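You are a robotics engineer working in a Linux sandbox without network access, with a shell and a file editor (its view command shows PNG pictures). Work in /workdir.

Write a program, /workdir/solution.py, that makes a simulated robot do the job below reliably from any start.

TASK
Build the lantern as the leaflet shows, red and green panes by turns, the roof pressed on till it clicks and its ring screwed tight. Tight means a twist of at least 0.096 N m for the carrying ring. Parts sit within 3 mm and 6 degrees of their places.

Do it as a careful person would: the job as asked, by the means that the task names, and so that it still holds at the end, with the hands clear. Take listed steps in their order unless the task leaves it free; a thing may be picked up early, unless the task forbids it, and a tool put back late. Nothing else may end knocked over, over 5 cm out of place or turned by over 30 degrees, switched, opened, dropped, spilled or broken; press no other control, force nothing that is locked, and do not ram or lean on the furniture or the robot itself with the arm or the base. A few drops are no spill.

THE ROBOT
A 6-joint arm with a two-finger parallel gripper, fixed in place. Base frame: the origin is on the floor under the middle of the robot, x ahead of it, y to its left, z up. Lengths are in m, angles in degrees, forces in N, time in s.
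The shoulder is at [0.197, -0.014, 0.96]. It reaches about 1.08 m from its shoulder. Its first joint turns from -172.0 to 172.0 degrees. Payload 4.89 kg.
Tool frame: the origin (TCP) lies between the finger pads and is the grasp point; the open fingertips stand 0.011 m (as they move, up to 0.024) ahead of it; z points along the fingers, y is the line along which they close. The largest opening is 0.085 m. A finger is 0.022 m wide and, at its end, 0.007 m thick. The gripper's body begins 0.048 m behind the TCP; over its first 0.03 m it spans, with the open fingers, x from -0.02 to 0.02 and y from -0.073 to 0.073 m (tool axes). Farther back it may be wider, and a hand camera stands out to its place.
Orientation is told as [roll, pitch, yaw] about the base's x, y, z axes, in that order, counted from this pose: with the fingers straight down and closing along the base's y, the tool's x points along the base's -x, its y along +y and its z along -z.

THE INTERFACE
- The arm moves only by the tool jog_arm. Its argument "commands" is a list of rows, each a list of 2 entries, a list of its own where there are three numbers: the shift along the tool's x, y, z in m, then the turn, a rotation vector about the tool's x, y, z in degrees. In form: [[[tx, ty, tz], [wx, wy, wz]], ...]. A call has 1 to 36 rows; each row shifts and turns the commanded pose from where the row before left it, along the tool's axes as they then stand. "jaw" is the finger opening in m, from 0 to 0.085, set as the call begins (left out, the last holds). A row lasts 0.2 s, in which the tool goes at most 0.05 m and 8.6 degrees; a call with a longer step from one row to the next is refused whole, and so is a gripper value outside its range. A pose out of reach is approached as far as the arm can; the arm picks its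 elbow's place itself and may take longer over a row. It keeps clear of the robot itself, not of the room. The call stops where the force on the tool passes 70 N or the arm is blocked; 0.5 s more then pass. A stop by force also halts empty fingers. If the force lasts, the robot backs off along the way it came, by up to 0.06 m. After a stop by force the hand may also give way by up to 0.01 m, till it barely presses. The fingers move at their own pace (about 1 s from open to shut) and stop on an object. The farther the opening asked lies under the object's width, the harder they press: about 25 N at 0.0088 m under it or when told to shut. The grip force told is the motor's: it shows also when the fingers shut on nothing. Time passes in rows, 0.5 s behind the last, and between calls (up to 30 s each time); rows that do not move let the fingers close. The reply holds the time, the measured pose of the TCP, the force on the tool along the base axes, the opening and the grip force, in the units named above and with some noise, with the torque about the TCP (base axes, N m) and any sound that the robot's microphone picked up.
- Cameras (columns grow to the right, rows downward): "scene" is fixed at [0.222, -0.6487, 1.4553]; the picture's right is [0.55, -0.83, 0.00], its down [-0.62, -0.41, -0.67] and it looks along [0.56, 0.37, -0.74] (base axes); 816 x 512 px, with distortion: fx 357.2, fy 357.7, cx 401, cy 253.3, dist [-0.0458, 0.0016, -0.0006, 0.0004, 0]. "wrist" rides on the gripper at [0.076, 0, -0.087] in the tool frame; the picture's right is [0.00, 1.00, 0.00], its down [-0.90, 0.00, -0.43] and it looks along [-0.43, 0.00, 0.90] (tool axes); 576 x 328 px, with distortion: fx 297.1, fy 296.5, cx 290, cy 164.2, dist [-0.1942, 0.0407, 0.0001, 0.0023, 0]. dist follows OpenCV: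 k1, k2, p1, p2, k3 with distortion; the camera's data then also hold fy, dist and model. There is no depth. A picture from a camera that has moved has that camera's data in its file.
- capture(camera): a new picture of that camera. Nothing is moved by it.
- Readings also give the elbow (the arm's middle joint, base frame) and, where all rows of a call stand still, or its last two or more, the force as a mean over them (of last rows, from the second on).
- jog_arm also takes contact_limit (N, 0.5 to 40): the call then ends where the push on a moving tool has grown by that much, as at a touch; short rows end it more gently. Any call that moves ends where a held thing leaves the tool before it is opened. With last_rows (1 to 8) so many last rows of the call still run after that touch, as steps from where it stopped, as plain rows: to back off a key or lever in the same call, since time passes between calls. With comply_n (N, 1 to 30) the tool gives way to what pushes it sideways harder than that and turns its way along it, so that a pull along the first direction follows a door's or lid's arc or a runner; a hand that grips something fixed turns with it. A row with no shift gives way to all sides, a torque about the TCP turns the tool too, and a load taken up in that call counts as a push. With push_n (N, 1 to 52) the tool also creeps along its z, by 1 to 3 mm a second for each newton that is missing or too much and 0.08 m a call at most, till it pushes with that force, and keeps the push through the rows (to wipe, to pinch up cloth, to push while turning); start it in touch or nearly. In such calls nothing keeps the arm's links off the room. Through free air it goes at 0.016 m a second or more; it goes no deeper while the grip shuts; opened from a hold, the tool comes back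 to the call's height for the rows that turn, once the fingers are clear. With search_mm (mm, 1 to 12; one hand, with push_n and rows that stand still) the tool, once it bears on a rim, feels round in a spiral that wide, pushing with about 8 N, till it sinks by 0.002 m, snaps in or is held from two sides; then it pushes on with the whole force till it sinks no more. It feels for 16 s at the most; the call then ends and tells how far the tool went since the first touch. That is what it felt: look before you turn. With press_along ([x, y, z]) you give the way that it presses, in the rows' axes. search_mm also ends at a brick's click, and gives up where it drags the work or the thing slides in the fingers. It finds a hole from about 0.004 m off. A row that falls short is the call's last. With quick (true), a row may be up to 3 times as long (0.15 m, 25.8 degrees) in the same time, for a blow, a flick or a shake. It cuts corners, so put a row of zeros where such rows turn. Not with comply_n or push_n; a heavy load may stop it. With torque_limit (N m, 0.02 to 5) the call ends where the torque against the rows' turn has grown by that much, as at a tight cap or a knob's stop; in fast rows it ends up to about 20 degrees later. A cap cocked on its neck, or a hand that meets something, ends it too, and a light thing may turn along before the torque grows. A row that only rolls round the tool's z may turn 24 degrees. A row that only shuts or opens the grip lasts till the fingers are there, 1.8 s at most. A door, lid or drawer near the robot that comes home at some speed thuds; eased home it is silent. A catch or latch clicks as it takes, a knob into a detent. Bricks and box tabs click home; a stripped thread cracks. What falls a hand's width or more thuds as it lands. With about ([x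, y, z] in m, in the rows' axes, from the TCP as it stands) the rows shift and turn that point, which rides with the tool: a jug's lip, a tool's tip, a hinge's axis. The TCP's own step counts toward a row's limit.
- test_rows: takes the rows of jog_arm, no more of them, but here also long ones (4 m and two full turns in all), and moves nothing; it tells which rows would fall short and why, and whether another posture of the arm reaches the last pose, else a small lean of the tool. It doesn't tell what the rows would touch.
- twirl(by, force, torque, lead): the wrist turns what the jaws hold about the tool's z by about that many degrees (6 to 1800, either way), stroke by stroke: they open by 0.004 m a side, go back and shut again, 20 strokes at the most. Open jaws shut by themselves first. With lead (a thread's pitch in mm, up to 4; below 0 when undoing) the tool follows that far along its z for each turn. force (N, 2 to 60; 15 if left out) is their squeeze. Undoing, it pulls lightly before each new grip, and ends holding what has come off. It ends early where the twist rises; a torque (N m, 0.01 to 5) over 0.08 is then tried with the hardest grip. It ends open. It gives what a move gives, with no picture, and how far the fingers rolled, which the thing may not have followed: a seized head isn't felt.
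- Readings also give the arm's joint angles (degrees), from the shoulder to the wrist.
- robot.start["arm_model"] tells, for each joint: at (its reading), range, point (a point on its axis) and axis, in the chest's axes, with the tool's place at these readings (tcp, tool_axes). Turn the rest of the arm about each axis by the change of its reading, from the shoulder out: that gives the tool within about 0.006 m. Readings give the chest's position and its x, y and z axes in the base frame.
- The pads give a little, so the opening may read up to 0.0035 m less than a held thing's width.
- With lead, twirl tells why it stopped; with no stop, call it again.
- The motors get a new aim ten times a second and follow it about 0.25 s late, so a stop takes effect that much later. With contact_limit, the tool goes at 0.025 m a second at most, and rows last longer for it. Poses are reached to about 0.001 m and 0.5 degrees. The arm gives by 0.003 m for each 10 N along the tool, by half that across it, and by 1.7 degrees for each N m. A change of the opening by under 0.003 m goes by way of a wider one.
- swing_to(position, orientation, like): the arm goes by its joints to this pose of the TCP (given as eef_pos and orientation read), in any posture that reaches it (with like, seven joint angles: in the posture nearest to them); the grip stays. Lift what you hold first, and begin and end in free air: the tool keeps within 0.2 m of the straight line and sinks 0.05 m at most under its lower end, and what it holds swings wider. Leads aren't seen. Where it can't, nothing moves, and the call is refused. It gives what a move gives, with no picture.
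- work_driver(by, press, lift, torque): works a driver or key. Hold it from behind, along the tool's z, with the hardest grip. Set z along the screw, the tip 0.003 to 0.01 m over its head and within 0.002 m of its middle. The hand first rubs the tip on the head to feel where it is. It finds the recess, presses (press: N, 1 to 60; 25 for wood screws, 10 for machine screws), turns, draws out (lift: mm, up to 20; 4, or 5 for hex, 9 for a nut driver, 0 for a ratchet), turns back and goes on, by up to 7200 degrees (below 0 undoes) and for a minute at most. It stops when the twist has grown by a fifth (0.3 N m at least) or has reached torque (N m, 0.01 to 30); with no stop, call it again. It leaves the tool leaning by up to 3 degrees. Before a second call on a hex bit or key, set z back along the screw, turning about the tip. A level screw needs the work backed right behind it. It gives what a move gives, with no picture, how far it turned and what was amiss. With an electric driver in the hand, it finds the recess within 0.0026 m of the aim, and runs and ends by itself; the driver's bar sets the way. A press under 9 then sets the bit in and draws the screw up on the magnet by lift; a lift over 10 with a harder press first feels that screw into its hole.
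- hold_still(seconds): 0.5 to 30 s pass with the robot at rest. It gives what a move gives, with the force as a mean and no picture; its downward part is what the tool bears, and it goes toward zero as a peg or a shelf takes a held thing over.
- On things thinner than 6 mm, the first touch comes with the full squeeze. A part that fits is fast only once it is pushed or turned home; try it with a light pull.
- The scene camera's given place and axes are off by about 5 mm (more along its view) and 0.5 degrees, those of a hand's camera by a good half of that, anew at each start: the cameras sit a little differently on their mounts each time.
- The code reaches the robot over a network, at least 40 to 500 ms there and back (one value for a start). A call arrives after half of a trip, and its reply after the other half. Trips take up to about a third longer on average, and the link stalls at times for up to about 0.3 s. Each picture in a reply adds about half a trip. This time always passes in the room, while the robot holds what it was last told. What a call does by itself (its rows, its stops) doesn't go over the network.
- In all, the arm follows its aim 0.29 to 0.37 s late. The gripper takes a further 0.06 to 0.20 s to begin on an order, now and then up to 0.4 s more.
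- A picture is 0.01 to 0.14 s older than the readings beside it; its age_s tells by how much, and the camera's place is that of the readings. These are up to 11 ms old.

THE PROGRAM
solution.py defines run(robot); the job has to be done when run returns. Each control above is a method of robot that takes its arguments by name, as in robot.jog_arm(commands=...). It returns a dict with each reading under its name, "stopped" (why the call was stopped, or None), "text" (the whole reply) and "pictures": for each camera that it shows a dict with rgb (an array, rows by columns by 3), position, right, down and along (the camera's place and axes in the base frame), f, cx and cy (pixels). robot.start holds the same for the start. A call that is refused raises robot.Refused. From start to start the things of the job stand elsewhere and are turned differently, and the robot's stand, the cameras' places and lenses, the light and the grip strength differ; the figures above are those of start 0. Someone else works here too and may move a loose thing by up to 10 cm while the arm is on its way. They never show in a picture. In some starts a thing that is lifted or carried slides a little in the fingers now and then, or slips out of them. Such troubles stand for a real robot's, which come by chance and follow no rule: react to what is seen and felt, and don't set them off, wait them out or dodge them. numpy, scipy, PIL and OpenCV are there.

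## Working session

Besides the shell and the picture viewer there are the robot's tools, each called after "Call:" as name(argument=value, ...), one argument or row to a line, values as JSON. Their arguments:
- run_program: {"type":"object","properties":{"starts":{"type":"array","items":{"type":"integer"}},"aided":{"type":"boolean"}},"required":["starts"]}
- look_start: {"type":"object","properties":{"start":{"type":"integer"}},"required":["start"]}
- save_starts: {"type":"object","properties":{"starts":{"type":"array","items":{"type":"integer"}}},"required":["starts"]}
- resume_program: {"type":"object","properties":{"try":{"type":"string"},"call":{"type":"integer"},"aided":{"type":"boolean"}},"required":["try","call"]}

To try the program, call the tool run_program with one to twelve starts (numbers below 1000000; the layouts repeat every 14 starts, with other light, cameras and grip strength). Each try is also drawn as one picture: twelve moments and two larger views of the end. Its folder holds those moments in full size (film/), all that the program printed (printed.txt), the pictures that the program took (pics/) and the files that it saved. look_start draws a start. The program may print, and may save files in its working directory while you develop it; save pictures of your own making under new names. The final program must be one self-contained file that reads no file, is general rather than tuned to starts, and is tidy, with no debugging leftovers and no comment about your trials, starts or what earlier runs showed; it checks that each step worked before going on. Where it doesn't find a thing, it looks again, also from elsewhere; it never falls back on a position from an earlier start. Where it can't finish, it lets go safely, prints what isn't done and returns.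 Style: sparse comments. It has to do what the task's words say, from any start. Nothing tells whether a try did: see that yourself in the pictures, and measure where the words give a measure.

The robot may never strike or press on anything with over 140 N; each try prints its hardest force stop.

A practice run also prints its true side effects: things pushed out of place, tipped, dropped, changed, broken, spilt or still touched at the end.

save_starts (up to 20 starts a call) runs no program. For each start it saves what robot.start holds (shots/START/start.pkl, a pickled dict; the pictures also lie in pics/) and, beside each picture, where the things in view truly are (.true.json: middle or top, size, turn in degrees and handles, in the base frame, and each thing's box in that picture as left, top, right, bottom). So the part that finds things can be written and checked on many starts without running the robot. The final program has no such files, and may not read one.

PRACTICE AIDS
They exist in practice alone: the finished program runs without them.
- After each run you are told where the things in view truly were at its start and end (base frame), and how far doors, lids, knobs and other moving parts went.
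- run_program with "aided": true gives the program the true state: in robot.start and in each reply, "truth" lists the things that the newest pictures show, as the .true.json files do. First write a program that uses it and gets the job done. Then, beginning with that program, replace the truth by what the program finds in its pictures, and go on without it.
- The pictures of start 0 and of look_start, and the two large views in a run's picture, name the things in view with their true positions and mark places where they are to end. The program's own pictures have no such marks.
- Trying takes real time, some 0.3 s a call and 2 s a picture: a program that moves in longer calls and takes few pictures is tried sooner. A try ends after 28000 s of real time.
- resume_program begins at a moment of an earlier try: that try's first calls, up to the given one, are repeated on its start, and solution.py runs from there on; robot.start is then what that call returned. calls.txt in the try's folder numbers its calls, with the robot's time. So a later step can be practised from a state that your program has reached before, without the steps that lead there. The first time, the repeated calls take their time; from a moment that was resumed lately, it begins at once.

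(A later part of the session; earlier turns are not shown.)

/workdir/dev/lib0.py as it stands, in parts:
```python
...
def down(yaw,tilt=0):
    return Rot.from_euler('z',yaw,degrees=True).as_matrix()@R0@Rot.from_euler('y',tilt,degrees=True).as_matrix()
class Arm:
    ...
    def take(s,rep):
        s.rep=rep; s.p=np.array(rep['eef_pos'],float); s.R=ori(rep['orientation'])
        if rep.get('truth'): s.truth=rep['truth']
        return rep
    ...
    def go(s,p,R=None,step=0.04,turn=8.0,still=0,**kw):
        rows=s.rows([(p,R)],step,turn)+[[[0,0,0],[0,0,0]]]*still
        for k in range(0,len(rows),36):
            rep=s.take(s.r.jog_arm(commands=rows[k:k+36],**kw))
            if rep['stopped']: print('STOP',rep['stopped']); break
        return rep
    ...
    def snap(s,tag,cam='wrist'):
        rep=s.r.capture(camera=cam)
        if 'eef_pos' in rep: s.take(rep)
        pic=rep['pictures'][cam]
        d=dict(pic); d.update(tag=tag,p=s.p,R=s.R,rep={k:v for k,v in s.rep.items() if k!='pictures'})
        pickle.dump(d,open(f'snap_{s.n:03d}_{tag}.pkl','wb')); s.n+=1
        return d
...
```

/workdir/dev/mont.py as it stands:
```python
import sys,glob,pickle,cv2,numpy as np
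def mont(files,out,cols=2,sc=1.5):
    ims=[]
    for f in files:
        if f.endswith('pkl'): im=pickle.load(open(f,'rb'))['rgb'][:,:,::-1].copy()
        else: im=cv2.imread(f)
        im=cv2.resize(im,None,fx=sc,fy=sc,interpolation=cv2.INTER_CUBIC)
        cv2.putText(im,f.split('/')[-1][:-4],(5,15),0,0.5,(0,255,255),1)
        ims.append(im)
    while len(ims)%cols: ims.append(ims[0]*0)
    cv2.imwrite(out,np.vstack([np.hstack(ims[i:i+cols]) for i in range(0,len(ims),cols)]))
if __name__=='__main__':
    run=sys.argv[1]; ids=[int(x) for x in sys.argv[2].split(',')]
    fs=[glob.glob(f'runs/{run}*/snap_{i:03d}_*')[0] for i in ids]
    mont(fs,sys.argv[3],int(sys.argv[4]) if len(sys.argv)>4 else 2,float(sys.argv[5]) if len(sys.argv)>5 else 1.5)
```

View /workdir/v/a.png

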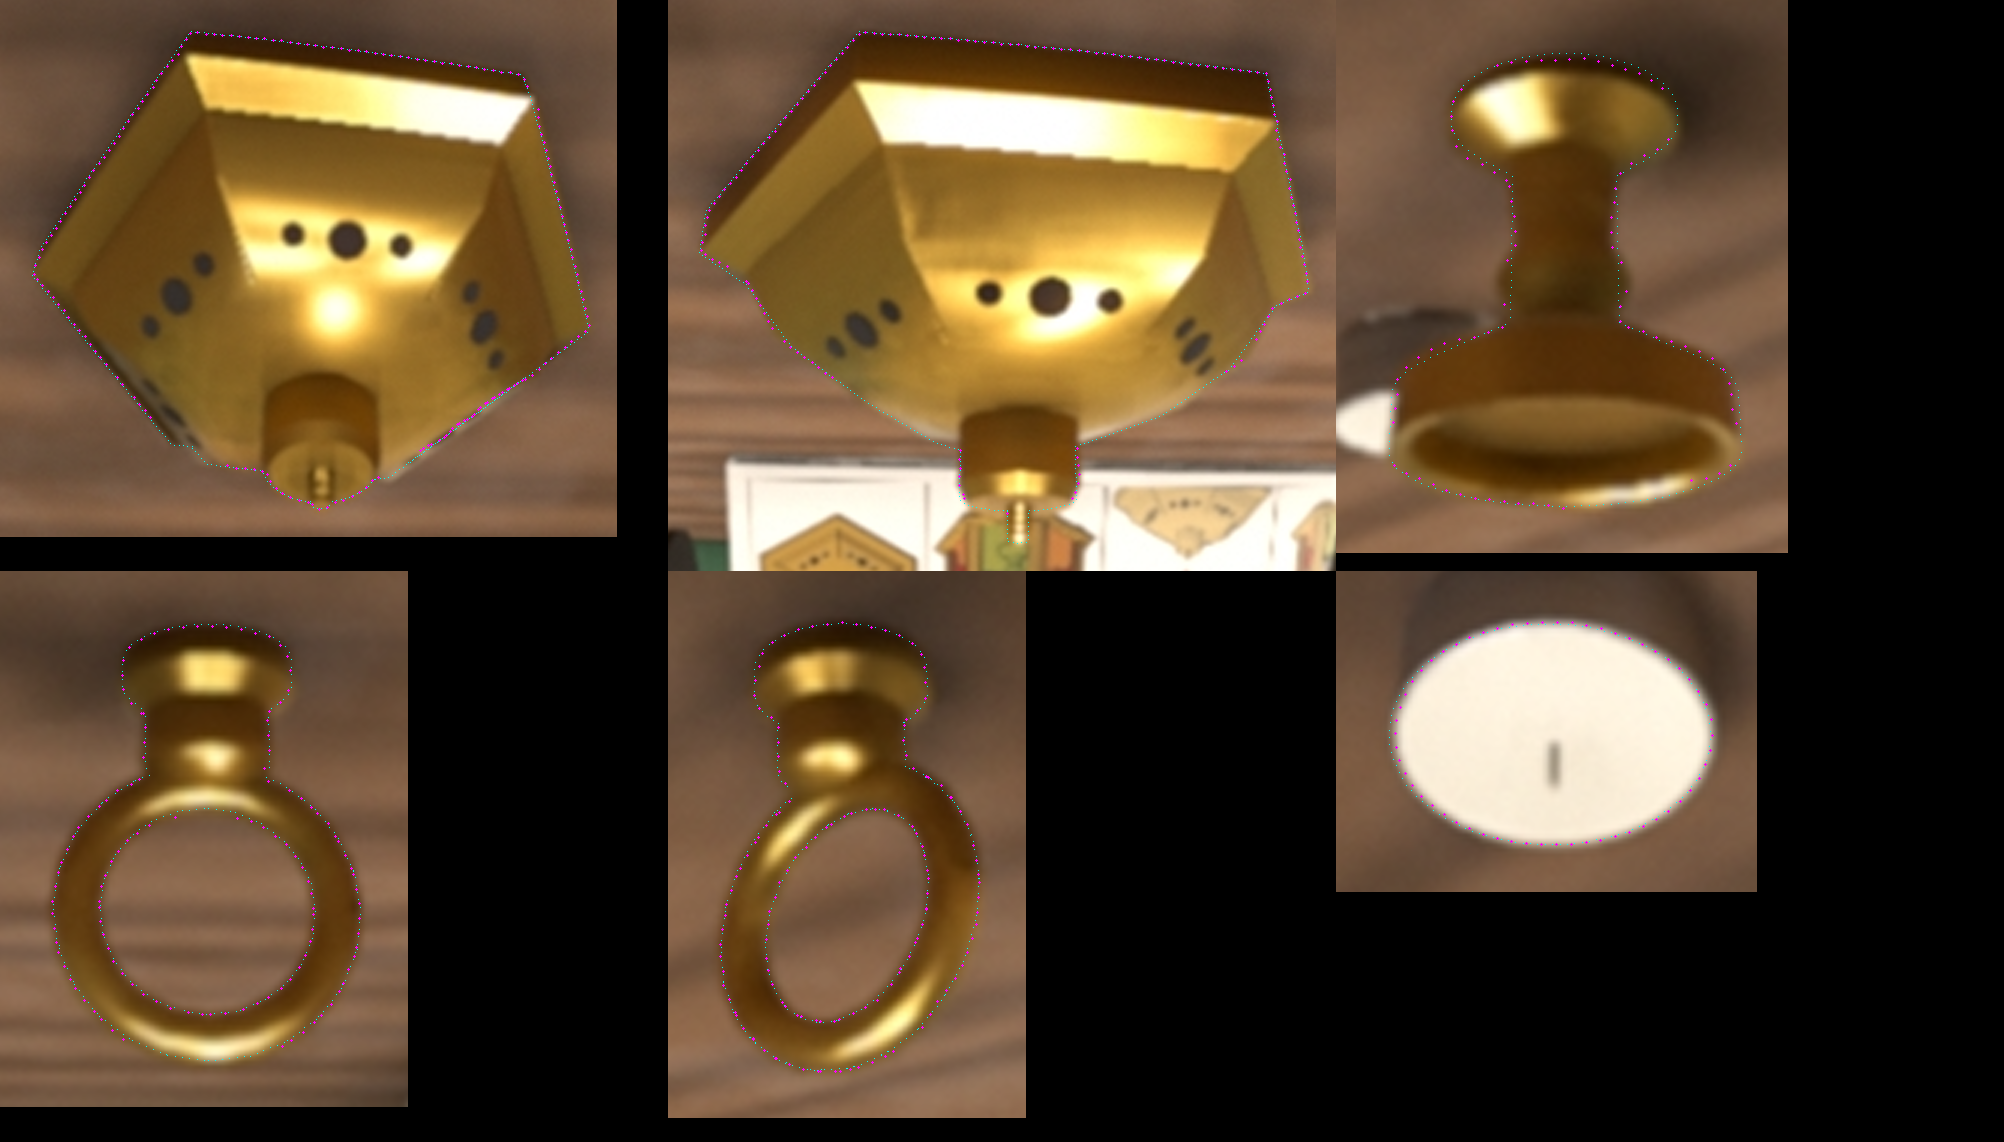

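```bash
cd /workdir; cat > dev/e3.py <<'EOF'
def run(robot):
    a=Arm(robot)
    Z=[[0,0,0],[0,0,0]]
    p=np.array([0.7,-0.25,0.95]); R=down(-23)
    a.go(p,R,still=2)
    def err(): return np.r_[(a.p-p)*1000,np.array(a.rep['orientation'])]
    np.set_printoptions(precision=1,suppress=True,linewidth=220)
    for ax in range(3):
        o=[]
        for sg in (1,-1):
          for i in range(16):
            a.take(robot.jog_arm(commands=[[(R.T@np.eye(3)[ax]*0.00025*sg).tolist(),[0,0,0]],Z])); o.append(err())
        print('axis',ax); o=np.array(o).T; print(o[:3]); print(np.unique(o[3:],axis=1).T)
    for ax in range(3):
        o=[]
        for sg in (1,-1):
          for i in range(10):
            a.take(robot.jog_arm(commands=[[[0,0,0],(R.T@np.eye(3)[ax]*0.15*sg).tolist()],Z])); o.append(err())
        print('rot',ax); print(np.array(o).T)
EOF
cat dev/lib0.py dev/e3.py > solution.py
```

```text
(no output)
```

Call:
run_program(
  starts=[0],
)

```text
start 0: the program ran to its end; ended at 178 s after 157 calls; force stops 0; side effects: none; picture: runs/004_start0/film.png
truly, at the start (base frame, m): lantern base middle [0.681, -0.349, 0.795], turned -113.0 degrees; red glass pane middle [0.841, -0.035, 0.779], turned -45.0 degrees; red glass pane middle [0.813, -0.064, 0.779], turned -45.0 degrees; green glass pane middle [0.785, -0.092, 0.779], turned -45.0 degrees; red glass pane middle [0.757, -0.12, 0.779], turned -45.0 degrees; green glass pane middle [0.728, -0.148, 0.779], turned -45.0 degrees; green glass pane middle [0.7, -0.177, 0.779], turned -45.0 degrees; pierced band middle [0.46, -0.417, 0.762], turned -45.0 degrees; pierced band middle [0.431, -0.445, 0.762], turned -45.0 degrees; pierced band middle [0.403, -0.474, 0.762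], turned -45.0 degrees; pierced band middle [0.375, -0.502, 0.762], turned -45.0 degrees; pierced band middle [0.346, -0.53, 0.762], turned -45.0 degrees; pierced band middle [0.318, -0.559, 0.762], turned -45.0 degrees; candle cup middle [0.898, -0.125, 0.765], turned -2.0 degrees; tea light middle [0.859, -0.205, 0.748], turned -41.0 degrees; lantern roof middle [0.6, -0.54, 0.777], turned 127.0 degrees
truly, at the end (base frame, m): lantern base middle [0.681, -0.349, 0.795], turned -113.0 degrees; red glass pane middle [0.841, -0.035, 0.779], turned -45.0 degrees; red glass pane middle [0.813, -0.064, 0.779], turned -45.0 degrees; green glass pane middle [0.785, -0.092, 0.779], turned -45.0 degrees; red glass pane middle [0.757, -0.12, 0.779], turned -45.0 degrees; green glass pane middle [0.728, -0.148, 0.779], turned -45.0 degrees; green glass pane middle [0.7, -0.177, 0.779], turned -45.0 degrees; pierced band middle [0.46, -0.417, 0.762], turned -45.0 degrees; pierced band middle [0.431, -0.445, 0.762], turned -45.0 degrees; pierced band middle [0.403, -0.474, 0.762], turned -45.0 degrees; pierced band middle [0.375, -0.502, 0.762], turned -45.0 degrees; pierced band middle [0.346, -0.53, 0.762], turned -45.0 degrees; pierced band middle [0.318, -0.559, 0.762], turned -45.0 degrees; candle cup middle [0.898, -0.125, 0.765], turned -2.0 degrees; tea light middle [0.859, -0.205, 0.748], turned -41.0 degrees; lantern roof middle [0.6, -0.54, 0.777], turned 127.0 degrees
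.9  0.9  0.9  1.   1.   1.   1.   1.   0.9  0.9  1.   0.9  0.9  1.1  1.1  1. ]
 [ 0.2  1.3  1.3  1.3  1.3  1.3  1.6  1.6  1.4  1.4  2.4  2.4  3.4  3.4  3.4  3.5  3.5  3.5  3.5  2.5  2.5  2.5  2.5  2.5  1.6  1.6  1.6  1.6  1.6  0.4  0.4  0.4]]
[[ -0.2   0.  -22.8]]
rot 0
[[ -0.2  -0.3  -0.9  -0.9  -0.9  -0.9  -0.4  -0.5  -0.5  -0.5  -0.5  -0.5  -0.5  -0.5  -0.4  -0.4  -0.5  -0.5  -0.5  -0.4]
 [  1.    0.9   0.2   0.3   0.2   0.1   0.7   0.5   0.6   0.5   0.6   0.6   0.6   0.6   0.7   0.8   0.7   0.7   0.7   0.9]
 [  0.4   0.5   0.4   0.5   0.5   0.5   0.6   0.6   0.6   0.6   0.6   0.6   0.6   0.6   0.6   0.6   0.7   0.7   0.6   0.7]
 [ -0.2   0.5   0.5   0.5   0.5   0.8   0.8   1.2   1.2   1.5   1.5   1.2   1.2   1.2   0.8   0.5   0.5   0.5   0.5  -0.2]
 [  0.    0.1   0.1   0.1   0.1   0.5   0.5   0.3   0.3   0.7   0.7   0.3   0.3   0.3   0.5   0.1   0.1   0.1   0.1   0. ]
 [-22.8 -22.8 -22.8 -22.8 -22.8 -22.8 -22.8 -22.8 -22.8 -22.8 -22.8 -22.8 -22.8 -22.8 -22.8 -22.8 -22.8 -22.8 -22.8 -22.8]]
rot 1
[[ -0.4  -0.4  -1.    0.    0.    0.    0.    0.1   0.1   0.1   0.1   0.1   0.1   0.    0.    0.   -0.1  -0.2  -0.2  -0.3]
 [  0.9   0.9   0.3   1.    0.9   1.    0.9   1.    0.9   0.9   0.9   0.9   0.9   0.9   1.    1.    0.9   0.8   0.8   0.8]
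 [  0.7   0.7   0.7   0.5   0.5   0.5   0.5   0.5   0.5   0.5   0.5   0.5   0.5   0.6   0.6   0.6   0.    0.    0.    0.9]
 [ -0.2  -0.2   0.1  -0.3  -0.3  -0.3  -0.3  -0.5  -0.5  -0.5  -0.5  -0.5  -0.5  -0.3  -0.3  -0.3  -0.3   0.1   0.1  -0.2]
 [  0.    0.    0.4   0.7   0.7   0.7   0.7   1.4   1.4   1.4   1.4   1.4   1.4   0.7   0.7   0.7   0.7   0.4   0.4   0. ]
 [-22.8 -22.8 -22.8 -22.8 -22.8 -22.8 -22.8 -22.8 -22.8 -22.8 -22.8 -22.8 -22.8 -22.8 -22.8 -22.8 -22.8 -22.8 -22.8 -22.8]]
rot 2
[[ -0.3  -0.3  -0.3  -0.3  -0.3  -0.4   0.2   0.2   0.2  -0.1  -0.1   0.4   0.4   0.    0.    0.    0.    0.    0.    0. ]
 [  0.8   0.8   0.8   1.    1.    0.8   0.    0.1   0.1   1.    0.9   0.1   0.2   1.    1.    0.9   0.9   0.9   0.9   0.9]
 [  1.    1.    1.   -0.1   0.    1.    0.9   0.9   0.9   1.    1.    1.    1.    0.9   0.9   0.9   0.9   1.    1.    0.9]
 [ -0.2  -0.2  -0.2  -0.2  -0.2  -0.2  -0.2  -0.2  -0.2  -0.2  -0.2  -0.2  -0.2  -0.2  -0.2  -0.2  -0.2  -0.2  -0.2  -0.2]
 [  0.    0.    0.    0.    0.    0.    0.    0.    0.    0.    0.    0.    0.    0.    0.    0.    0.    0.    0.    0. ]
 [-22.8 -22.8 -22.8 -22.3 -22.3 -22.3 -21.8 -21.8 -21.8 -21.8 -21.8 -21.8 -21.8 -21.8 -22.3 -22.3 -22.3 -22.8 -22.8 -22.8]]
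```

```bash
cd /workdir; cat runs/004_start0/printed.txt | head -32
```

```text
axis 0
[[ 1.4  1.5  0.9  1.8  1.7  1.7  1.7  1.7  1.7  1.7  1.7  2.9  2.9  2.9  2.9  2.9  2.9  2.9  2.9  2.5  2.5  1.5  1.5  0.7  0.7  0.7  1.1  0.8  0.8  0.8 -0.5 -0.5]
 [-0.3 -0.3  0.3  1.1  1.   1.   1.   1.   1.   1.   1.   0.6  0.6  0.6  0.6  0.6  0.6  0.6  0.6  1.5  1.5  1.   1.1  0.3  0.3  0.3  1.7  0.4  0.4  0.4  0.8  0.9]
 [ 1.2  1.1  1.3  0.6  0.6  0.6  0.6  0.6  0.6  0.6  0.6  0.1  0.1  0.1  0.1  0.1  0.1  0.1  0.1  0.4  0.3  0.5  0.5  0.4  0.4  0.4  0.5  0.6  0.6  0.6  0.4  0.4]]
[[ -0.2   0.  -22.8]]
axis 1
[[-0.5 -0.5  0.4  0.4  0.4 -0.1 -0.1 -0.1 -0.1 -0.5 -0.5 -0.5  0.   0.  -0.4 -0.4 -0.4 -0.4  0.2  0.2  0.2  0.2 -0.7 -0.7  0.  -0.1 -0.8 -0.8 -0.8 -0.8 -0.8 -0.8]
 [ 0.9  0.9  1.4  1.4  1.4  2.2  2.2  2.2  2.2  3.1  3.   3.   3.6  3.6  4.4  4.4  4.4  4.4  3.5  3.6  3.6  3.6  3.   3.   2.2  2.2  1.6  1.6  1.6  1.6  1.6  1.6]
 [ 0.5  0.5  0.3  0.3  0.3  0.4  0.5  0.5  0.5  0.3  0.3  0.4  0.4  0.5  0.3  0.3  0.3  0.3  0.5  0.5  0.5  0.5  0.3  0.3  0.4  0.4  0.5  0.5  0.5  0.5  0.5  0.5]]
[[ -0.2   0.  -22.8]]
axis 2
[[-0.2 -0.2 -0.2 -0.2 -0.2 -0.2  0.2  0.2 -0.2 -0.2  0.4  0.4  0.3  0.3  0.3 -0.3 -0.3 -0.3 -0.3 -0.3 -0.3 -0.3 -0.3 -0.3 -0.3 -0.3 -0.3 -0.3 -0.3 -0.2 -0.2 -0.2]
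 [ 1.   0.4  0.4  0.4  0.4  0.4  0.   0.1  1.   0.9  0.2  0.2  0.2  0.2  0.2  1.   0.9  0.9  0.9  1.   1.   1.   1.   1.   0.9  0.9  1.   0.9  0.9  1.1  1.1  1. ]
 [ 0.2  1.3  1.3  1.3  1.3  1.3  1.6  1.6  1.4  1.4  2.4  2.4  3.4  3.4  3.4  3.5  3.5  3.5  3.5  2.5  2.5  2.5  2.5  2.5  1.6  1.6  1.6  1.6  1.6  0.4  0.4  0.4]]
[[ -0.2   0.  -22.8]]
rot 0
[[ -0.2  -0.3  -0.9  -0.9  -0.9  -0.9  -0.4  -0.5  -0.5  -0.5  -0.5  -0.5  -0.5  -0.5  -0.4  -0.4  -0.5  -0.5  -0.5  -0.4]
 [  1.    0.9   0.2   0.3   0.2   0.1   0.7   0.5   0.6   0.5   0.6   0.6   0.6   0.6   0.7   0.8   0.7   0.7   0.7   0.9]
 [  0.4   0.5   0.4   0.5   0.5   0.5   0.6   0.6   0.6   0.6   0.6   0.6   0.6   0.6   0.6   0.6   0.7   0.7   0.6   0.7]
 [ -0.2   0.5   0.5   0.5   0.5   0.8   0.8   1.2   1.2   1.5   1.5   1.2   1.2   1.2   0.8   0.5   0.5   0.5   0.5  -0.2]
 [  0.    0.1   0.1   0.1   0.1   0.5   0.5   0.3   0.3   0.7   0.7   0.3   0.3   0.3   0.5   0.1   0.1   0.1   0.1   0. ]
 [-22.8 -22.8 -22.8 -22.8 -22.8 -22.8 -22.8 -22.8 -22.8 -22.8 -22.8 -22.8 -22.8 -22.8 -22.8 -22.8 -22.8 -22.8 -22.8 -22.8]]
rot 1
[[ -0.4  -0.4  -1.    0.    0.    0.    0.    0.1   0.1   0.1   0.1   0.1   0.1   0.    0.    0.   -0.1  -0.2  -0.2  -0.3]
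 [  0.9   0.9   0.3   1.    0.9   1.    0.9   1.    0.9   0.9   0.9   0.9   0.9   0.9   1.    1.    0.9   0.8   0.8   0.8]
 [  0.7   0.7   0.7   0.5   0.5   0.5   0.5   0.5   0.5   0.5   0.5   0.5   0.5   0.6   0.6   0.6   0.    0.    0.    0.9]
 [ -0.2  -0.2   0.1  -0.3  -0.3  -0.3  -0.3  -0.5  -0.5  -0.5  -0.5  -0.5  -0.5  -0.3  -0.3  -0.3  -0.3   0.1   0.1  -0.2]
 [  0.    0.    0.4   0.7   0.7   0.7   0.7   1.4   1.4   1.4   1.4   1.4   1.4   0.7   0.7   0.7   0.7   0.4   0.4   0. ]
 [-22.8 -22.8 -22.8 -22.8 -22.8 -22.8 -22.8 -22.8 -22.8 -22.8 -22.8 -22.8 -22.8 -22.8 -22.8 -22.8 -22.8 -22.8 -22.8 -22.8]]
rot 2
[[ -0.3  -0.3  -0.3  -0.3  -0.3  -0.4   0.2   0.2   0.2  -0.1  -0.1   0.4   0.4   0.    0.    0.    0.    0.    0.    0. ]
 [  0.8   0.8   0.8   1.    1.    0.8   0.    0.1   0.1   1.    0.9   0.1   0.2   1.    1.    0.9   0.9   0.9   0.9   0.9]
```

```bash
cd /workdir; cat >> dev/lib0.py <<'EOF'
Z=[[0,0,0],[0,0,0]]
def tip(w): return 0.024-0.05715*(1-np.sqrt(1-((w/2-0.0055)/0.05715)**2))
def servo(a,p,R,ahead=0.0,tol=0.0004,n=7):
    p=np.array(p,float); g=p+R[:,2]*ahead
    a.go(p,R,still=1)
    for i in range(n):
        e=g-(a.p+a.R[:,2]*ahead); w=Rot.from_matrix(a.R.T@R).as_rotvec()
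        big=np.degrees(np.linalg.norm(w))>0.4
        if np.linalg.norm(e[:2])<tol and abs(e[2])<0.001 and not big: break
        w=w*0.7 if big else w*0
        sh=a.R.T@e*0.7-np.cross(w,[0,0,ahead])
        a.take(a.r.jog_arm(commands=[[sh.tolist(),np.degrees(w).tolist()],Z]))
    e=g-(a.p+a.R[:,2]*ahead)
    print('  servo',i,(e*1000).round(1),np.degrees(Rot.from_matrix(a.R.T@R).as_rotvec()).round(1))
def dz(a,d,step=0.004,**kw):
    n=max(1,int(np.ceil(abs(d)/step)))
    v=a.R.T@np.array([0,0,d/n])
    a.take(a.r.jog_arm(commands=[[v.tolist(),[0,0,0]]]*n,**kw))
def say(a,tag):
    r=a.rep
    print(tag,'t',r['time'],r['eef_pos'],r['orientation'],'F',r.get('mean force',r['ft_force']),'T',r['wrist_torque'],'w',r['gripper_width'],'g',r['grasp_force'],r['stopped'] or '',{k:v for k,v in r.items() if k not in('time','eef_pos','orientation','ft_force','wrist_torque','gripper_width','grasp_force','stopped','text','pictures','truth','joint angles','elbow','chest position','chest axes','mean force',"joints allow a turn about the tool's z of")} or '')
def still(a,tag,n=4,**kw):
    a.take(a.r.jog_arm(commands=[Z]*n,**kw)); say(a,tag)
def near(yaw,per,ref=-40): return (yaw-ref+per/2)%per-per/2+ref
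EOF
cat > dev/e4.py <<'EOF'
B=np.array([0.68067,-0.34877]); BY=-112.68
def uv(u,v): return np.array([u+v,v-u])/np.sqrt(2)
def P(xy,z): return np.r_[xy,z]
def up(a,z=0.95): a.go(P(a.p[:2],z),a.R,step=0.02)
def sheet(a,xy,h,side,z0,depth=0.013):
    R=down(-45); a.go(P(xy,0.90),R,jaw=0.016); zt=0.748+h-depth+0.024
    servo(a,P(xy,zt+0.03),R); a.snap('pre'); servo(a,P(xy,zt),R,0.02)
    still(a,'grip',jaw=0.0); off=a.R.T@(P(xy,0.748)-a.p)
    dz(a,0.02); say(a,'lift'); up(a); a.snap('held')
    an=BY+60*side; n=np.array([np.cos(np.radians(an)),np.sin(np.radians(an))]); R=down(near(an+90,180)); t=P(B+n*0.05365,0.853)
    tp=t-R@off*np.array([1,1,1])
    a.go(P(tp[:2],0.95),R); servo(a,tp,R,off[2]); a.snap('above'); 
    dz(a,-0.012,0.002,contact_limit=2); say(a,'enter')
    if not a.rep['stopped']:
        dz(a,z0-0.841-0.004,0.004,contact_limit=3); say(a,'down')
    print('  bottom z',(a.p+a.R@off).round(4))
    still(a,'hold'); still(a,'open',jaw=0.012); up(a); a.snap('after')
def run(robot):
    a=Arm(robot)
    cup=np.array([0.89825,-0.12482]); tea=np.array([0.85845,-0.20472])
    R=down(-45); a.go([0.6,-0.3,1.0],R); a.go(P(cup,0.9),R,jaw=0.06)
    servo(a,P(cup,0.79-0.012+tip(0.045)),R,0.02); still(a,'grip',jaw=0.0); off=a.R.T@(P(cup,0.74)-a.p)
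    up(a); still(a,'carry'); a.snap('cupheld')
    R=down(near(BY+90,60)); a.go(P(B,0.95),R); tp=P(B,0.775)-R@off; servo(a,tp,R,off[2]); a.snap('cupabove')
    dz(a,-0.022,0.002,contact_limit=3); say(a,'down'); print('  bottom z',(a.p+a.R@off).round(4)); still(a,'hold')
    dz(a,-0.008,0.001,contact_limit=12); say(a,'press'); print('  bottom z',(a.p+a.R@off).round(4)); still(a,'hold')
    dz(a,0.005,0.001,contact_limit=4); say(a,'pull'); still(a,'hold')
    dz(a,-0.008,0.001,contact_limit=6); say(a,'press'); still(a,'hold')
    still(a,'open',jaw=0.055); up(a); a.snap('cupdone')
    R=down(-45); a.go(P(tea,0.9),R,jaw=0.055); servo(a,P(tea,0.757-0.008+tip(0.038)),R,0.02); still(a,'grip',jaw=0.0); off=a.R.T@(P(tea,0.74)-a.p)
    up(a); still(a,'carry'); a.snap('teaheld')
    R=down(near(BY+90,60)); a.go(P(B,0.95),R); tp=P(B,0.815)-R@off; servo(a,tp,R,off[2]); a.snap('teaabove')
    dz(a,-0.022,0.002,contact_limit=3); say(a,'down'); print('  bottom z',(a.p+a.R@off).round(4)); still(a,'hold')
    still(a,'open',jaw=0.05); up(a); a.snap('teadone')
    for v,side in ((0.45,0),(0.53,2),(0.57,4),(0.37,1),(0.41,3),(0.49,5)):
        sheet(a,uv(0.62,v),0.062,side,0.758)
EOF
cat dev/lib0.py dev/e4.py > solution.py
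```

```text
(no output)
```

Call:
run_program(
  starts=[0],
  aided=true,
)

```text
start 0: the program ran to its end; ended at 315 s after 227 calls; force stops 0; side effects: none; picture: runs/005_start0/film.png
truly, at the start (base frame, m): lantern base middle [0.681, -0.349, 0.795], turned -113.0 degrees; red glass pane middle [0.841, -0.035, 0.779], turned -45.0 degrees; red glass pane middle [0.813, -0.064, 0.779], turned -45.0 degrees; green glass pane middle [0.785, -0.092, 0.779], turned -45.0 degrees; red glass pane middle [0.757, -0.12, 0.779], turned -45.0 degrees; green glass pane middle [0.728, -0.148, 0.779], turned -45.0 degrees; green glass pane middle [0.7, -0.177, 0.779], turned -45.0 degrees; pierced band middle [0.46, -0.417, 0.762], turned -45.0 degrees; pierced band middle [0.431, -0.445, 0.762], turned -45.0 degrees; pierced band middle [0.403, -0.474, 0.762], turned -45.0 degrees; pierced band middle [0.375, -0.502, 0.762], turned -45.0 degrees; pierced band middle [0.346, -0.53, 0.762], turned -45.0 degrees; pierced band middle [0.318, -0.559, 0.762], turned -45.0 degrees; candle cup middle [0.898, -0.125, 0.765], turned -2.0 degrees; tea light middle [0.859, -0.205, 0.748], turned -41.0 degrees; lantern roof middle [0.6, -0.54, 0.777], turned 127.0 degrees
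truly, at the end (base frame, m): lantern base middle [0.681, -0.349, 0.795], turned -113.0 degrees; red glass pane middle [0.649, -0.306, 0.789], turned 37.0 degrees; red glass pane middle [0.734, -0.341, 0.789], turned -83.0 degrees; green glass pane middle [0.628, -0.356, 0.789], turned -83.0 degrees; red glass pane middle [0.66, -0.399, 0.789], turned -23.0 degrees; green glass pane middle [0.702, -0.299, 0.789], turned -23.0 degrees; green glass pane middle [0.713, -0.392, 0.789], turned 38.0 degrees; pierced band middle [0.46, -0.417, 0.762], turned -45.0 degrees; pierced band middle [0.431, -0.445, 0.762], turned -45.0 degrees; pierced band middle [0.403, -0.474, 0.762], turned -45.0 degrees; pierced band middle [0.375, -0.502, 0.762], turned -45.0 degrees; pierced band middle [0.346, -0.53, 0.762], turned -45.0 degrees; pierced band middle [0.318, -0.559, 0.762], turned -45.0 degrees; candle cup middle [0.68, -0.349, 0.783], turned 20.0 degrees; tea light middle [0.681, -0.35, 0.809], turned -18.0 degrees; lantern roof middle [0.6, -0.54, 0.777], turned 127.0 degrees
911  0.8427]
hold t 234.8 [0.7123, -0.3914, 0.9148] [0.1, -0.2, 37.4] F [0.52, -0.64, -0.08] T [0.0, -0.03, -0.01] w 0.0028 g 20.1  
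open t 236.5 [0.712, -0.391, 0.9146] [0.1, -0.2, 37.4] F [-0.14, -0.04, -0.1] T [-0.02, -0.01, 0.01] w 0.0121 g 0.0  
  servo 6 [ 0.8  0.2 -0.9] [-0.2  0.1 -0.1]
  servo 1 [-0.1  0.2 -0.6] [ 0.2  0.  -0.1]
grip t 254.1 [0.7284, -0.1487, 0.8215] [0.2, 0.0, -45.1] F [-0.03, 0.28, -0.14] T [0.0, -0.01, 0.01] w 0.003 g 19.9  
lift t 255.8 [0.7285, -0.1485, 0.8415] [0.2, 0.0, -45.1] F [-1.0, 0.8, -0.3] T [0.03, 0.01, -0.01] w 0.003 g 20.0  
  servo 6 [-0.  -0.8  0.3] [-0.2  0.1 -0. ]
enter t 270.0 [0.7022, -0.299, 0.9221] [-0.2, -0.1, -22.7] F [-0.6, -0.1, 0.1] T [0.01, 0.06, 0.02] w 0.003 g 19.6 stopped in row 5: the force on the tool changed by as much as was asked; the commanded pose now lies on the row's line, as far along as the tool got {'stopped in row 5': "the force on the tool changed by as much as was asked; the commanded pose now lies on the row's line, as far along as the tool got"}
  bottom z [ 0.702  -0.2994  0.8486]
hold t 271.5 [0.7022, -0.299, 0.922] [-0.2, -0.1, -22.7] F [-0.2, -0.06, -0.18] T [0.01, 0.02, 0.0] w 0.003 g 20.2  
open t 273.2 [0.7022, -0.299, 0.9221] [-0.2, -0.1, -22.7] F [0.0, 0.16, -0.03] T [0.01, 0.02, -0.03] w 0.012 g 0.1  {'heard': 'thud'}
  servo 3 [-0.1  0.4 -0.2] [ 0.1  0.1 -0.3]
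  servo 2 [ 0.1  0.2 -0. ] [-0.  -0.1  0.1]
grip t 288.4 [0.7848, -0.092, 0.8209] [0.0, 0.1, -44.9] F [-0.09, 0.0, 0.04] T [-0.02, 0.02, 0.01] w 0.0026 g 19.8  
lift t 290.1 [0.785, -0.0927, 0.8396] [0.0, 0.1, -44.9] F [0.8, 0.5, 0.3] T [0.03, 0.01, -0.02] w 0.0026 g 19.8  
  servo 6 [ 0.8  0.4 -0.3] [-0.1 -0.3 -0.2]
enter t 307.1 [0.6277, -0.3555, 0.9133] [-0.1, 0.3, -82.9] F [0.1, 0.5, 0.9] T [-0.02, -0.02, 0.01] w 0.0026 g 20.2  
down t 310.3 [0.6271, -0.3551, 0.8704] [0.1, 0.1, -82.8] F [0.8, -0.1, -0.3] T [-0.01, 0.05, 0.03] w 0.0026 g 20.0 stopped in row 13: the force on the tool changed by as much as was asked; the commanded pose now lies on the row's line, as far along as the tool got {'stopped in row 13': "the force on the tool changed by as much as was asked; the commanded pose now lies on the row's line, as far along as the tool got"}
  bottom z [ 0.6273 -0.3551  0.7975]
hold t 311.8 [0.6271, -0.3551, 0.8707] [0.1, 0.1, -82.8] F [0.02, -0.17, -0.28] T [-0.03, 0.02, 0.01] w 0.0026 g 20.6  
open t 313.6 [0.6268, -0.3547, 0.8706] [0.1, 0.1, -82.8] F [0.37, 0.05, -0.22] T [0.0, 0.03, -0.02] w 0.0122 g 0.2
```

```bash
cd /workdir; head -60 runs/005_start0/printed.txt | cut -c1-330
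```

```text
  servo 6 [ 0.4  0.  -0.7] [0.  0.2 0. ]
grip t 20.3 [0.8978, -0.1248, 0.8001] [0.0, -0.2, -45.0] F [-0.05, -0.07, 0.14] T [0.03, 0.01, 0.01] w 0.0436 g 24.4  
carry t 24.1 [0.8981, -0.1247, 0.9478] [0.0, -0.2, -45.0] F [0.0, 0.07, -0.76] T [0.0, -0.01, 0.0] w 0.0436 g 24.6  
  servo 6 [ 0.3 -0.5  0.3] [ 0.3 -0.   0.1]
down t 39.0 [0.68, -0.3491, 0.8181] [0.3, 0.0, -22.6] F [0.6, -0.4, 0.6] T [0.02, -0.03, -0.01] w 0.0436 g 25.1 stopped in row 11: the force on the tool changed by as much as was asked; the commanded pose now lies on the row's line, as far along as the tool got {'stopped in row 11': "the force on the tool changed by as much as w
  bottom z [ 0.6804 -0.3486  0.758 ]
hold t 40.5 [0.68, -0.3491, 0.8181] [0.3, 0.0, -22.6] F [-0.03, 0.03, -0.07] T [-0.01, -0.02, -0.02] w 0.0436 g 24.3  
press t 42.8 [0.68, -0.3491, 0.818] [0.2, 0.0, -22.6] F [0.3, -0.4, 1.2] T [-0.02, -0.03, 0.01] w 0.0436 g 24.1 stopped in row 8: the force on the tool changed by as much as was asked; the commanded pose now lies on the row's line, as far along as the tool got {'stopped in row 8': "the force on the tool changed by as much as was
  bottom z [ 0.6803 -0.3487  0.7579]
hold t 44.3 [0.68, -0.3491, 0.818] [0.2, 0.0, -22.6] F [0.21, -0.08, 0.34] T [-0.06, -0.05, -0.02] w 0.0436 g 24.6  
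pull t 46.0 [0.68, -0.3489, 0.8221] [0.3, 0.0, -22.6] F [-0.1, -0.7, -0.6] T [-0.01, -0.01, 0.03] w 0.0436 g 24.6  
hold t 47.6 [0.68, -0.3489, 0.822] [0.3, 0.0, -22.6] F [-0.16, 0.22, -0.94] T [0.03, -0.02, -0.02] w 0.0436 g 24.1  
press t 49.8 [0.6801, -0.3487, 0.8181] [0.2, 0.0, -22.6] F [0.2, 0.5, 0.8] T [-0.04, -0.03, 0.02] w 0.0436 g 23.9 stopped in row 8: the force on the tool changed by as much as was asked; the commanded pose now lies on the row's line, as far along as the tool got {'stopped in row 8': "the force on the tool changed by as much as w
hold t 51.4 [0.6801, -0.3487, 0.8181] [0.2, 0.0, -22.6] F [0.17, -0.05, 0.07] T [-0.04, -0.02, -0.01] w 0.0436 g 24.3  
open t 53.3 [0.68, -0.3487, 0.8181] [0.2, 0.0, -22.6] F [0.22, -0.07, -0.03] T [0.0, 0.01, 0.01] w 0.0554 g 0.1  
  servo 1 [ 0.2 -0.1  0.5] [0.  0.  0.1]
grip t 62.3 [0.8583, -0.2046, 0.771] [0.0, 0.0, -44.9] F [-0.1, 0.05, 0.07] T [0.01, 0.03, 0.01] w 0.0381 g 24.2  
carry t 66.4 [0.8569, -0.2039, 0.9493] [0.0, 0.0, -44.9] F [0.27, -0.17, 0.0] T [0.01, 0.01, 0.0] w 0.0381 g 25.2  
  servo 6 [-0.6  0.7  0.9] [-0.1  0.1  0.2]
down t 80.2 [0.68, -0.3494, 0.832] [-0.1, -0.1, -22.5] F [-0.4, -0.1, -0.2] T [-0.02, -0.02, -0.02] w 0.0381 g 24.6 stopped in row 9: the force on the tool changed by as much as was asked; the commanded pose now lies on the row's line, as far along as the tool got {'stopped in row 9': "the force on the tool changed by as much as
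  bottom z [ 0.6802 -0.3495  0.801 ]
hold t 81.8 [0.68, -0.3494, 0.832] [-0.1, -0.1, -22.5] F [-0.04, 0.04, 0.03] T [0.01, -0.01, -0.01] w 0.0381 g 25.1  
open t 83.7 [0.68, -0.3494, 0.832] [-0.1, -0.1, -22.5] F [0.19, -0.17, 0.15] T [0.0, 0.0, -0.01] w 0.0505 g 0.1  
  servo 2 [ 0.2 -0.3  0.5] [-0.1 -0.2  0. ]
  servo 6 [ 0.7 -0.2  0.1] [-0.1 -0.2  0. ]
grip t 102.3 [0.7566, -0.1207, 0.8209] [-0.1, 0.2, -45.0] F [0.1, 0.09, 0.05] T [-0.01, 0.01, 0.02] w 0.0029 g 19.9  
lift t 104.0 [0.756, -0.12, 0.841] [-0.1, 0.2, -45.0] F [-0.2, -1.5, -1.1] T [0.01, 0.01, 0.01] w 0.0029 g 20.2  
  servo 2 [-0.1 -0.1  0.8] [ 0.2  0.1 -0.2]
enter t 114.0 [0.6599, -0.399, 0.9129] [0.2, -0.1, -22.9] F [0.0, 0.5, 0.0] T [-0.01, -0.04, 0.01] w 0.0029 g 20.1  
down t 118.2 [0.6597, -0.3988, 0.8495] [0.2, -0.1, -22.9] F [0.8, 0.7, -0.9] T [-0.02, -0.02, -0.01] w 0.0029 g 20.7 stopped in row 18: the force on the tool changed by as much as was asked; the commanded pose now lies on the row's line, as far along as the tool got {'stopped in row 18': "the force on the tool changed by as much
  bottom z [ 0.66   -0.3981  0.7766]
hold t 119.7 [0.6597, -0.3985, 0.8496] [0.1, -0.2, -22.9] F [1.93, -1.18, -0.24] T [-0.06, -0.01, 0.01] w 0.0029 g 19.8  
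open t 121.4 [0.6587, -0.3987, 0.8496] [0.1, -0.2, -22.9] F [0.03, 0.21, 0.12] T [-0.01, 0.0, 0.01] w 0.012 g 0.0  
  servo 2 [-0.   0.2 -0.1] [ 0.  -0.1 -0.1]
  servo 0 [ 0.1  0.2 -0.3] [ 0.  -0.1 -0.1]
grip t 134.5 [0.813, -0.0639, 0.8212] [0.0, 0.1, -45.1] F [0.09, -0.13, -0.08] T [-0.05, -0.01, 0.0] w 0.0028 g 19.7  
lift t 136.3 [0.8125, -0.0631, 0.84] [0.0, 0.1, -45.1] F [0.3, 0.4, 0.3] T [0.0, -0.02, 0.0] w 0.0028 g 20.7  
  servo 6 [0.6 0.  0.2] [ 0.  -0.3 -0.1]
enter t 151.6 [0.7343, -0.3419, 0.9137] [0.0, 0.3, -82.8] F [-0.8, -0.4, 0.2] T [0.0, -0.02, 0.02] w 0.0028 g 20.2  
down t 156.8 [0.7342, -0.3418, 0.8315] [0.0, 0.2, -82.8] F [0.6, -0.2, 1.2] T [-0.05, -0.01, -0.05] w 0.0028 g 19.7 stopped in row 22: the force on the tool changed by as much as was asked; the commanded pose now lies on the row's line, as far along as the tool got {'stopped in row 22': "the force on the tool changed by as much 
  bottom z [ 0.7345 -0.3416  0.7583]
hold t 158.3 [0.7342, -0.3418, 0.8315] [0.0, 0.3, -82.8] F [-0.08, -0.29, 0.19] T [-0.03, 0.02, 0.0] w 0.0028 g 19.8  
open t 160.2 [0.7342, -0.3418, 0.8315] [0.0, 0.3, -82.8] F [-0.08, -0.19, 0.18] T [0.0, 0.0, 0.02] w 0.0121 g 0.0  
  servo 2 [0.3 0.2 0.7] [0.  0.2 0.2]
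  servo 1 [-0.3 -0.1 -0.4] [0.  0.3 0.2]
grip t 172.8 [0.8417, -0.0353, 0.8215] [0.0, -0.3, -44.8] F [0.13, -0.18, 0.04] T [0.02, 0.02, -0.02] w 0.0029 g 20.1  
lift t 174.5 [0.842, -0.0337, 0.842] [0.0, -0.3, -44.8] F [-0.2, 0.1, -0.4] T [0.0, 0.03, 0.02] w 0.0029 g 20.0  
  servo 4 [0.1 0.3 0.1] [-0.1  0.1 -0.2]
enter t 187.4 [0.6487, -0.3064, 0.9134] [0.0, -0.1, 37.1] F [-1.0, 0.2, -0.4] T [0.06, 0.0, 0.01] w 0.0029 g 19.9  
down t 192.5 [0.6487, -0.3062, 0.8318] [-0.1, -0.1, 37.1] F [0.4, -0.6, 0.2] T [0.01, 0.0, -0.01] w 0.0029 g 19.9 stopped in row 22: the force on the tool changed by as much as was asked; the commanded pose now lies on the row's line, as far along as the tool got {'stopped in row 22': "the force on the tool changed by as much as
  bottom z [ 0.6486 -0.3067  0.7583]
hold t 194.0 [0.6487, -0.3062, 0.8318] [-0.1, -0.1, 37.1] F [-0.09, 0.04, 0.22] T [0.02, -0.02, -0.02] w 0.0029 g 20.0  
open t 195.7 [0.6487, -0.3061, 0.8318] [-0.1, -0.1, 37.1] F [0.02, 0.03, -0.12] T [0.0, -0.01, 0.03] w 0.0123 g 0.1  
  servo 6 [ 0.8 -0.3 -0.1] [ 0.2 -0.1  0.2]
  servo 6 [-0.7 -0.2  1.4] [ 0.2 -0.1  0.2]
grip t 221.2 [0.7, -0.1759, 0.8201] [0.1, 0.1, -45.3] F [-0.18, -0.18, 0.11] T [-0.02, -0.01, -0.03] w 0.0028 g 20.1  
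lift t 222.9 [0.7007, -0.1773, 0.8406] [0.2, 0.1, -45.3] F [0.5, 0.3, -0.2] T [-0.01, 0.02, 0.02] w 0.0028 g 20.2  
  servo 2 [ 0.3 -0.2  0.9] [0.2 0.2 0.1]
enter t 233.3 [0.7123, -0.3913, 0.9148] [0.1, -0.2, 37.4] F [0.6, -0.7, -0.3] T [-0.03, -0.05, 0.0] w 0.0028 g 19.7 stopped in row 6: the force on the tool changed by as much as was asked; the commanded pose now lies on the row's line, as far along as the tool got {'stopped in row 6': "the force on the tool changed by as much as
  bottom z [ 0.7135 -0.3911  0.8427]
```

```bash
cd /workdir; python3 dev/mont.py 005 0,1,3,6,7,8,27,28,29 v/a.png 3 1.1
sed -i "s/if k not in('time','eef_pos','orientation','ft_force','wrist_torque','gripper_width','grasp_force','stopped','text','pictures','truth','joint angles','elbow','chest position','chest axes','mean force'/if not k.startswith('stopped') and k not in('time','eef_pos','orientation','ft_force','wrist_torque','gripper_width','grasp_force','stopped','text','pictures','truth','joint angles','elbow','chest position','chest axes','mean force'/; s/r\['stopped'\] or ''/(r['stopped'] or '').split('; the commanded')[0]/" dev/lib0.py
cat > dev/e5.py <<'EOF'
exec_=None
def band(a,xy,side):
    h=0.028; depth=0.012
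    R=down(-45); a.go(P(xy,0.90),R,jaw=0.016); zt=0.748+h-depth+0.024
    servo(a,P(xy,zt+0.03),R,n=1); 
    if side<2: a.snap('pre')
    servo(a,P(xy,zt),R,0.02,n=3)
    still(a,'grip',jaw=0.0); off=a.R.T@(P(xy,0.748)-a.p)
    dz(a,0.02); up(a); a.snap('held')
    an=BY+60*side; n=np.array([np.cos(np.radians(an)),np.sin(np.radians(an))]); R=down(near(an+90,180)); t=P(B+n*0.05365,0.853)
    tp=t-R@off
    a.go(P(tp[:2],0.95),R); servo(a,tp,R,off[2],n=4); a.snap('above'); 
    dz(a,-0.038,0.003,contact_limit=6); say(a,'down')
    print('  bottom z',(a.p+a.R@off).round(4))
    still(a,'open',jaw=0.012); up(a)
def run(robot):
    a=Arm(robot)
    for i in range(6): band(a,uv(0.62,0.03-0.04*i),i)
    a.go(P(B,0.95),down(-45)); a.snap('full')
    roof=np.array([0.6003,-0.53972]); RY=126.97
    y0=-45; R=down(y0); a.go(P(roof,0.92),R,jaw=0.04); servo(a,P(roof,0.8045-0.012+tip(0.024)),R,0.02); still(a,'grip',jaw=0.0); off=a.R.T@(P(roof,0.74)-a.p)
    up(a,0.97); still(a,'carry'); a.snap('roofheld')
    R=down(near(y0+BY-RY,60)); a.go(P(B,0.97),R); tp=P(B,0.856)-R@off; servo(a,tp,R,off[2]); a.snap('roofabove')
    dz(a,-0.02,0.002,contact_limit=4); say(a,'down'); print('  bottom z',(a.p+a.R@off).round(4)); still(a,'hold')
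    for lim in (10,20,30):
        dz(a,-0.014,0.001,contact_limit=lim); say(a,'press'); print('  bottom z',(a.p+a.R@off).round(4)); still(a,'hold')
    a.snap('roofpressed')
EOF
(cat dev/lib0.py; sed -n 1,4p dev/e4.py; cat dev/e5.py) > solution.py; tail -3 runs/005_start0/calls.txt
```

```text
225 313.6 s jog_arm
226 315.1 s jog_arm
227 315.2 s capture
```

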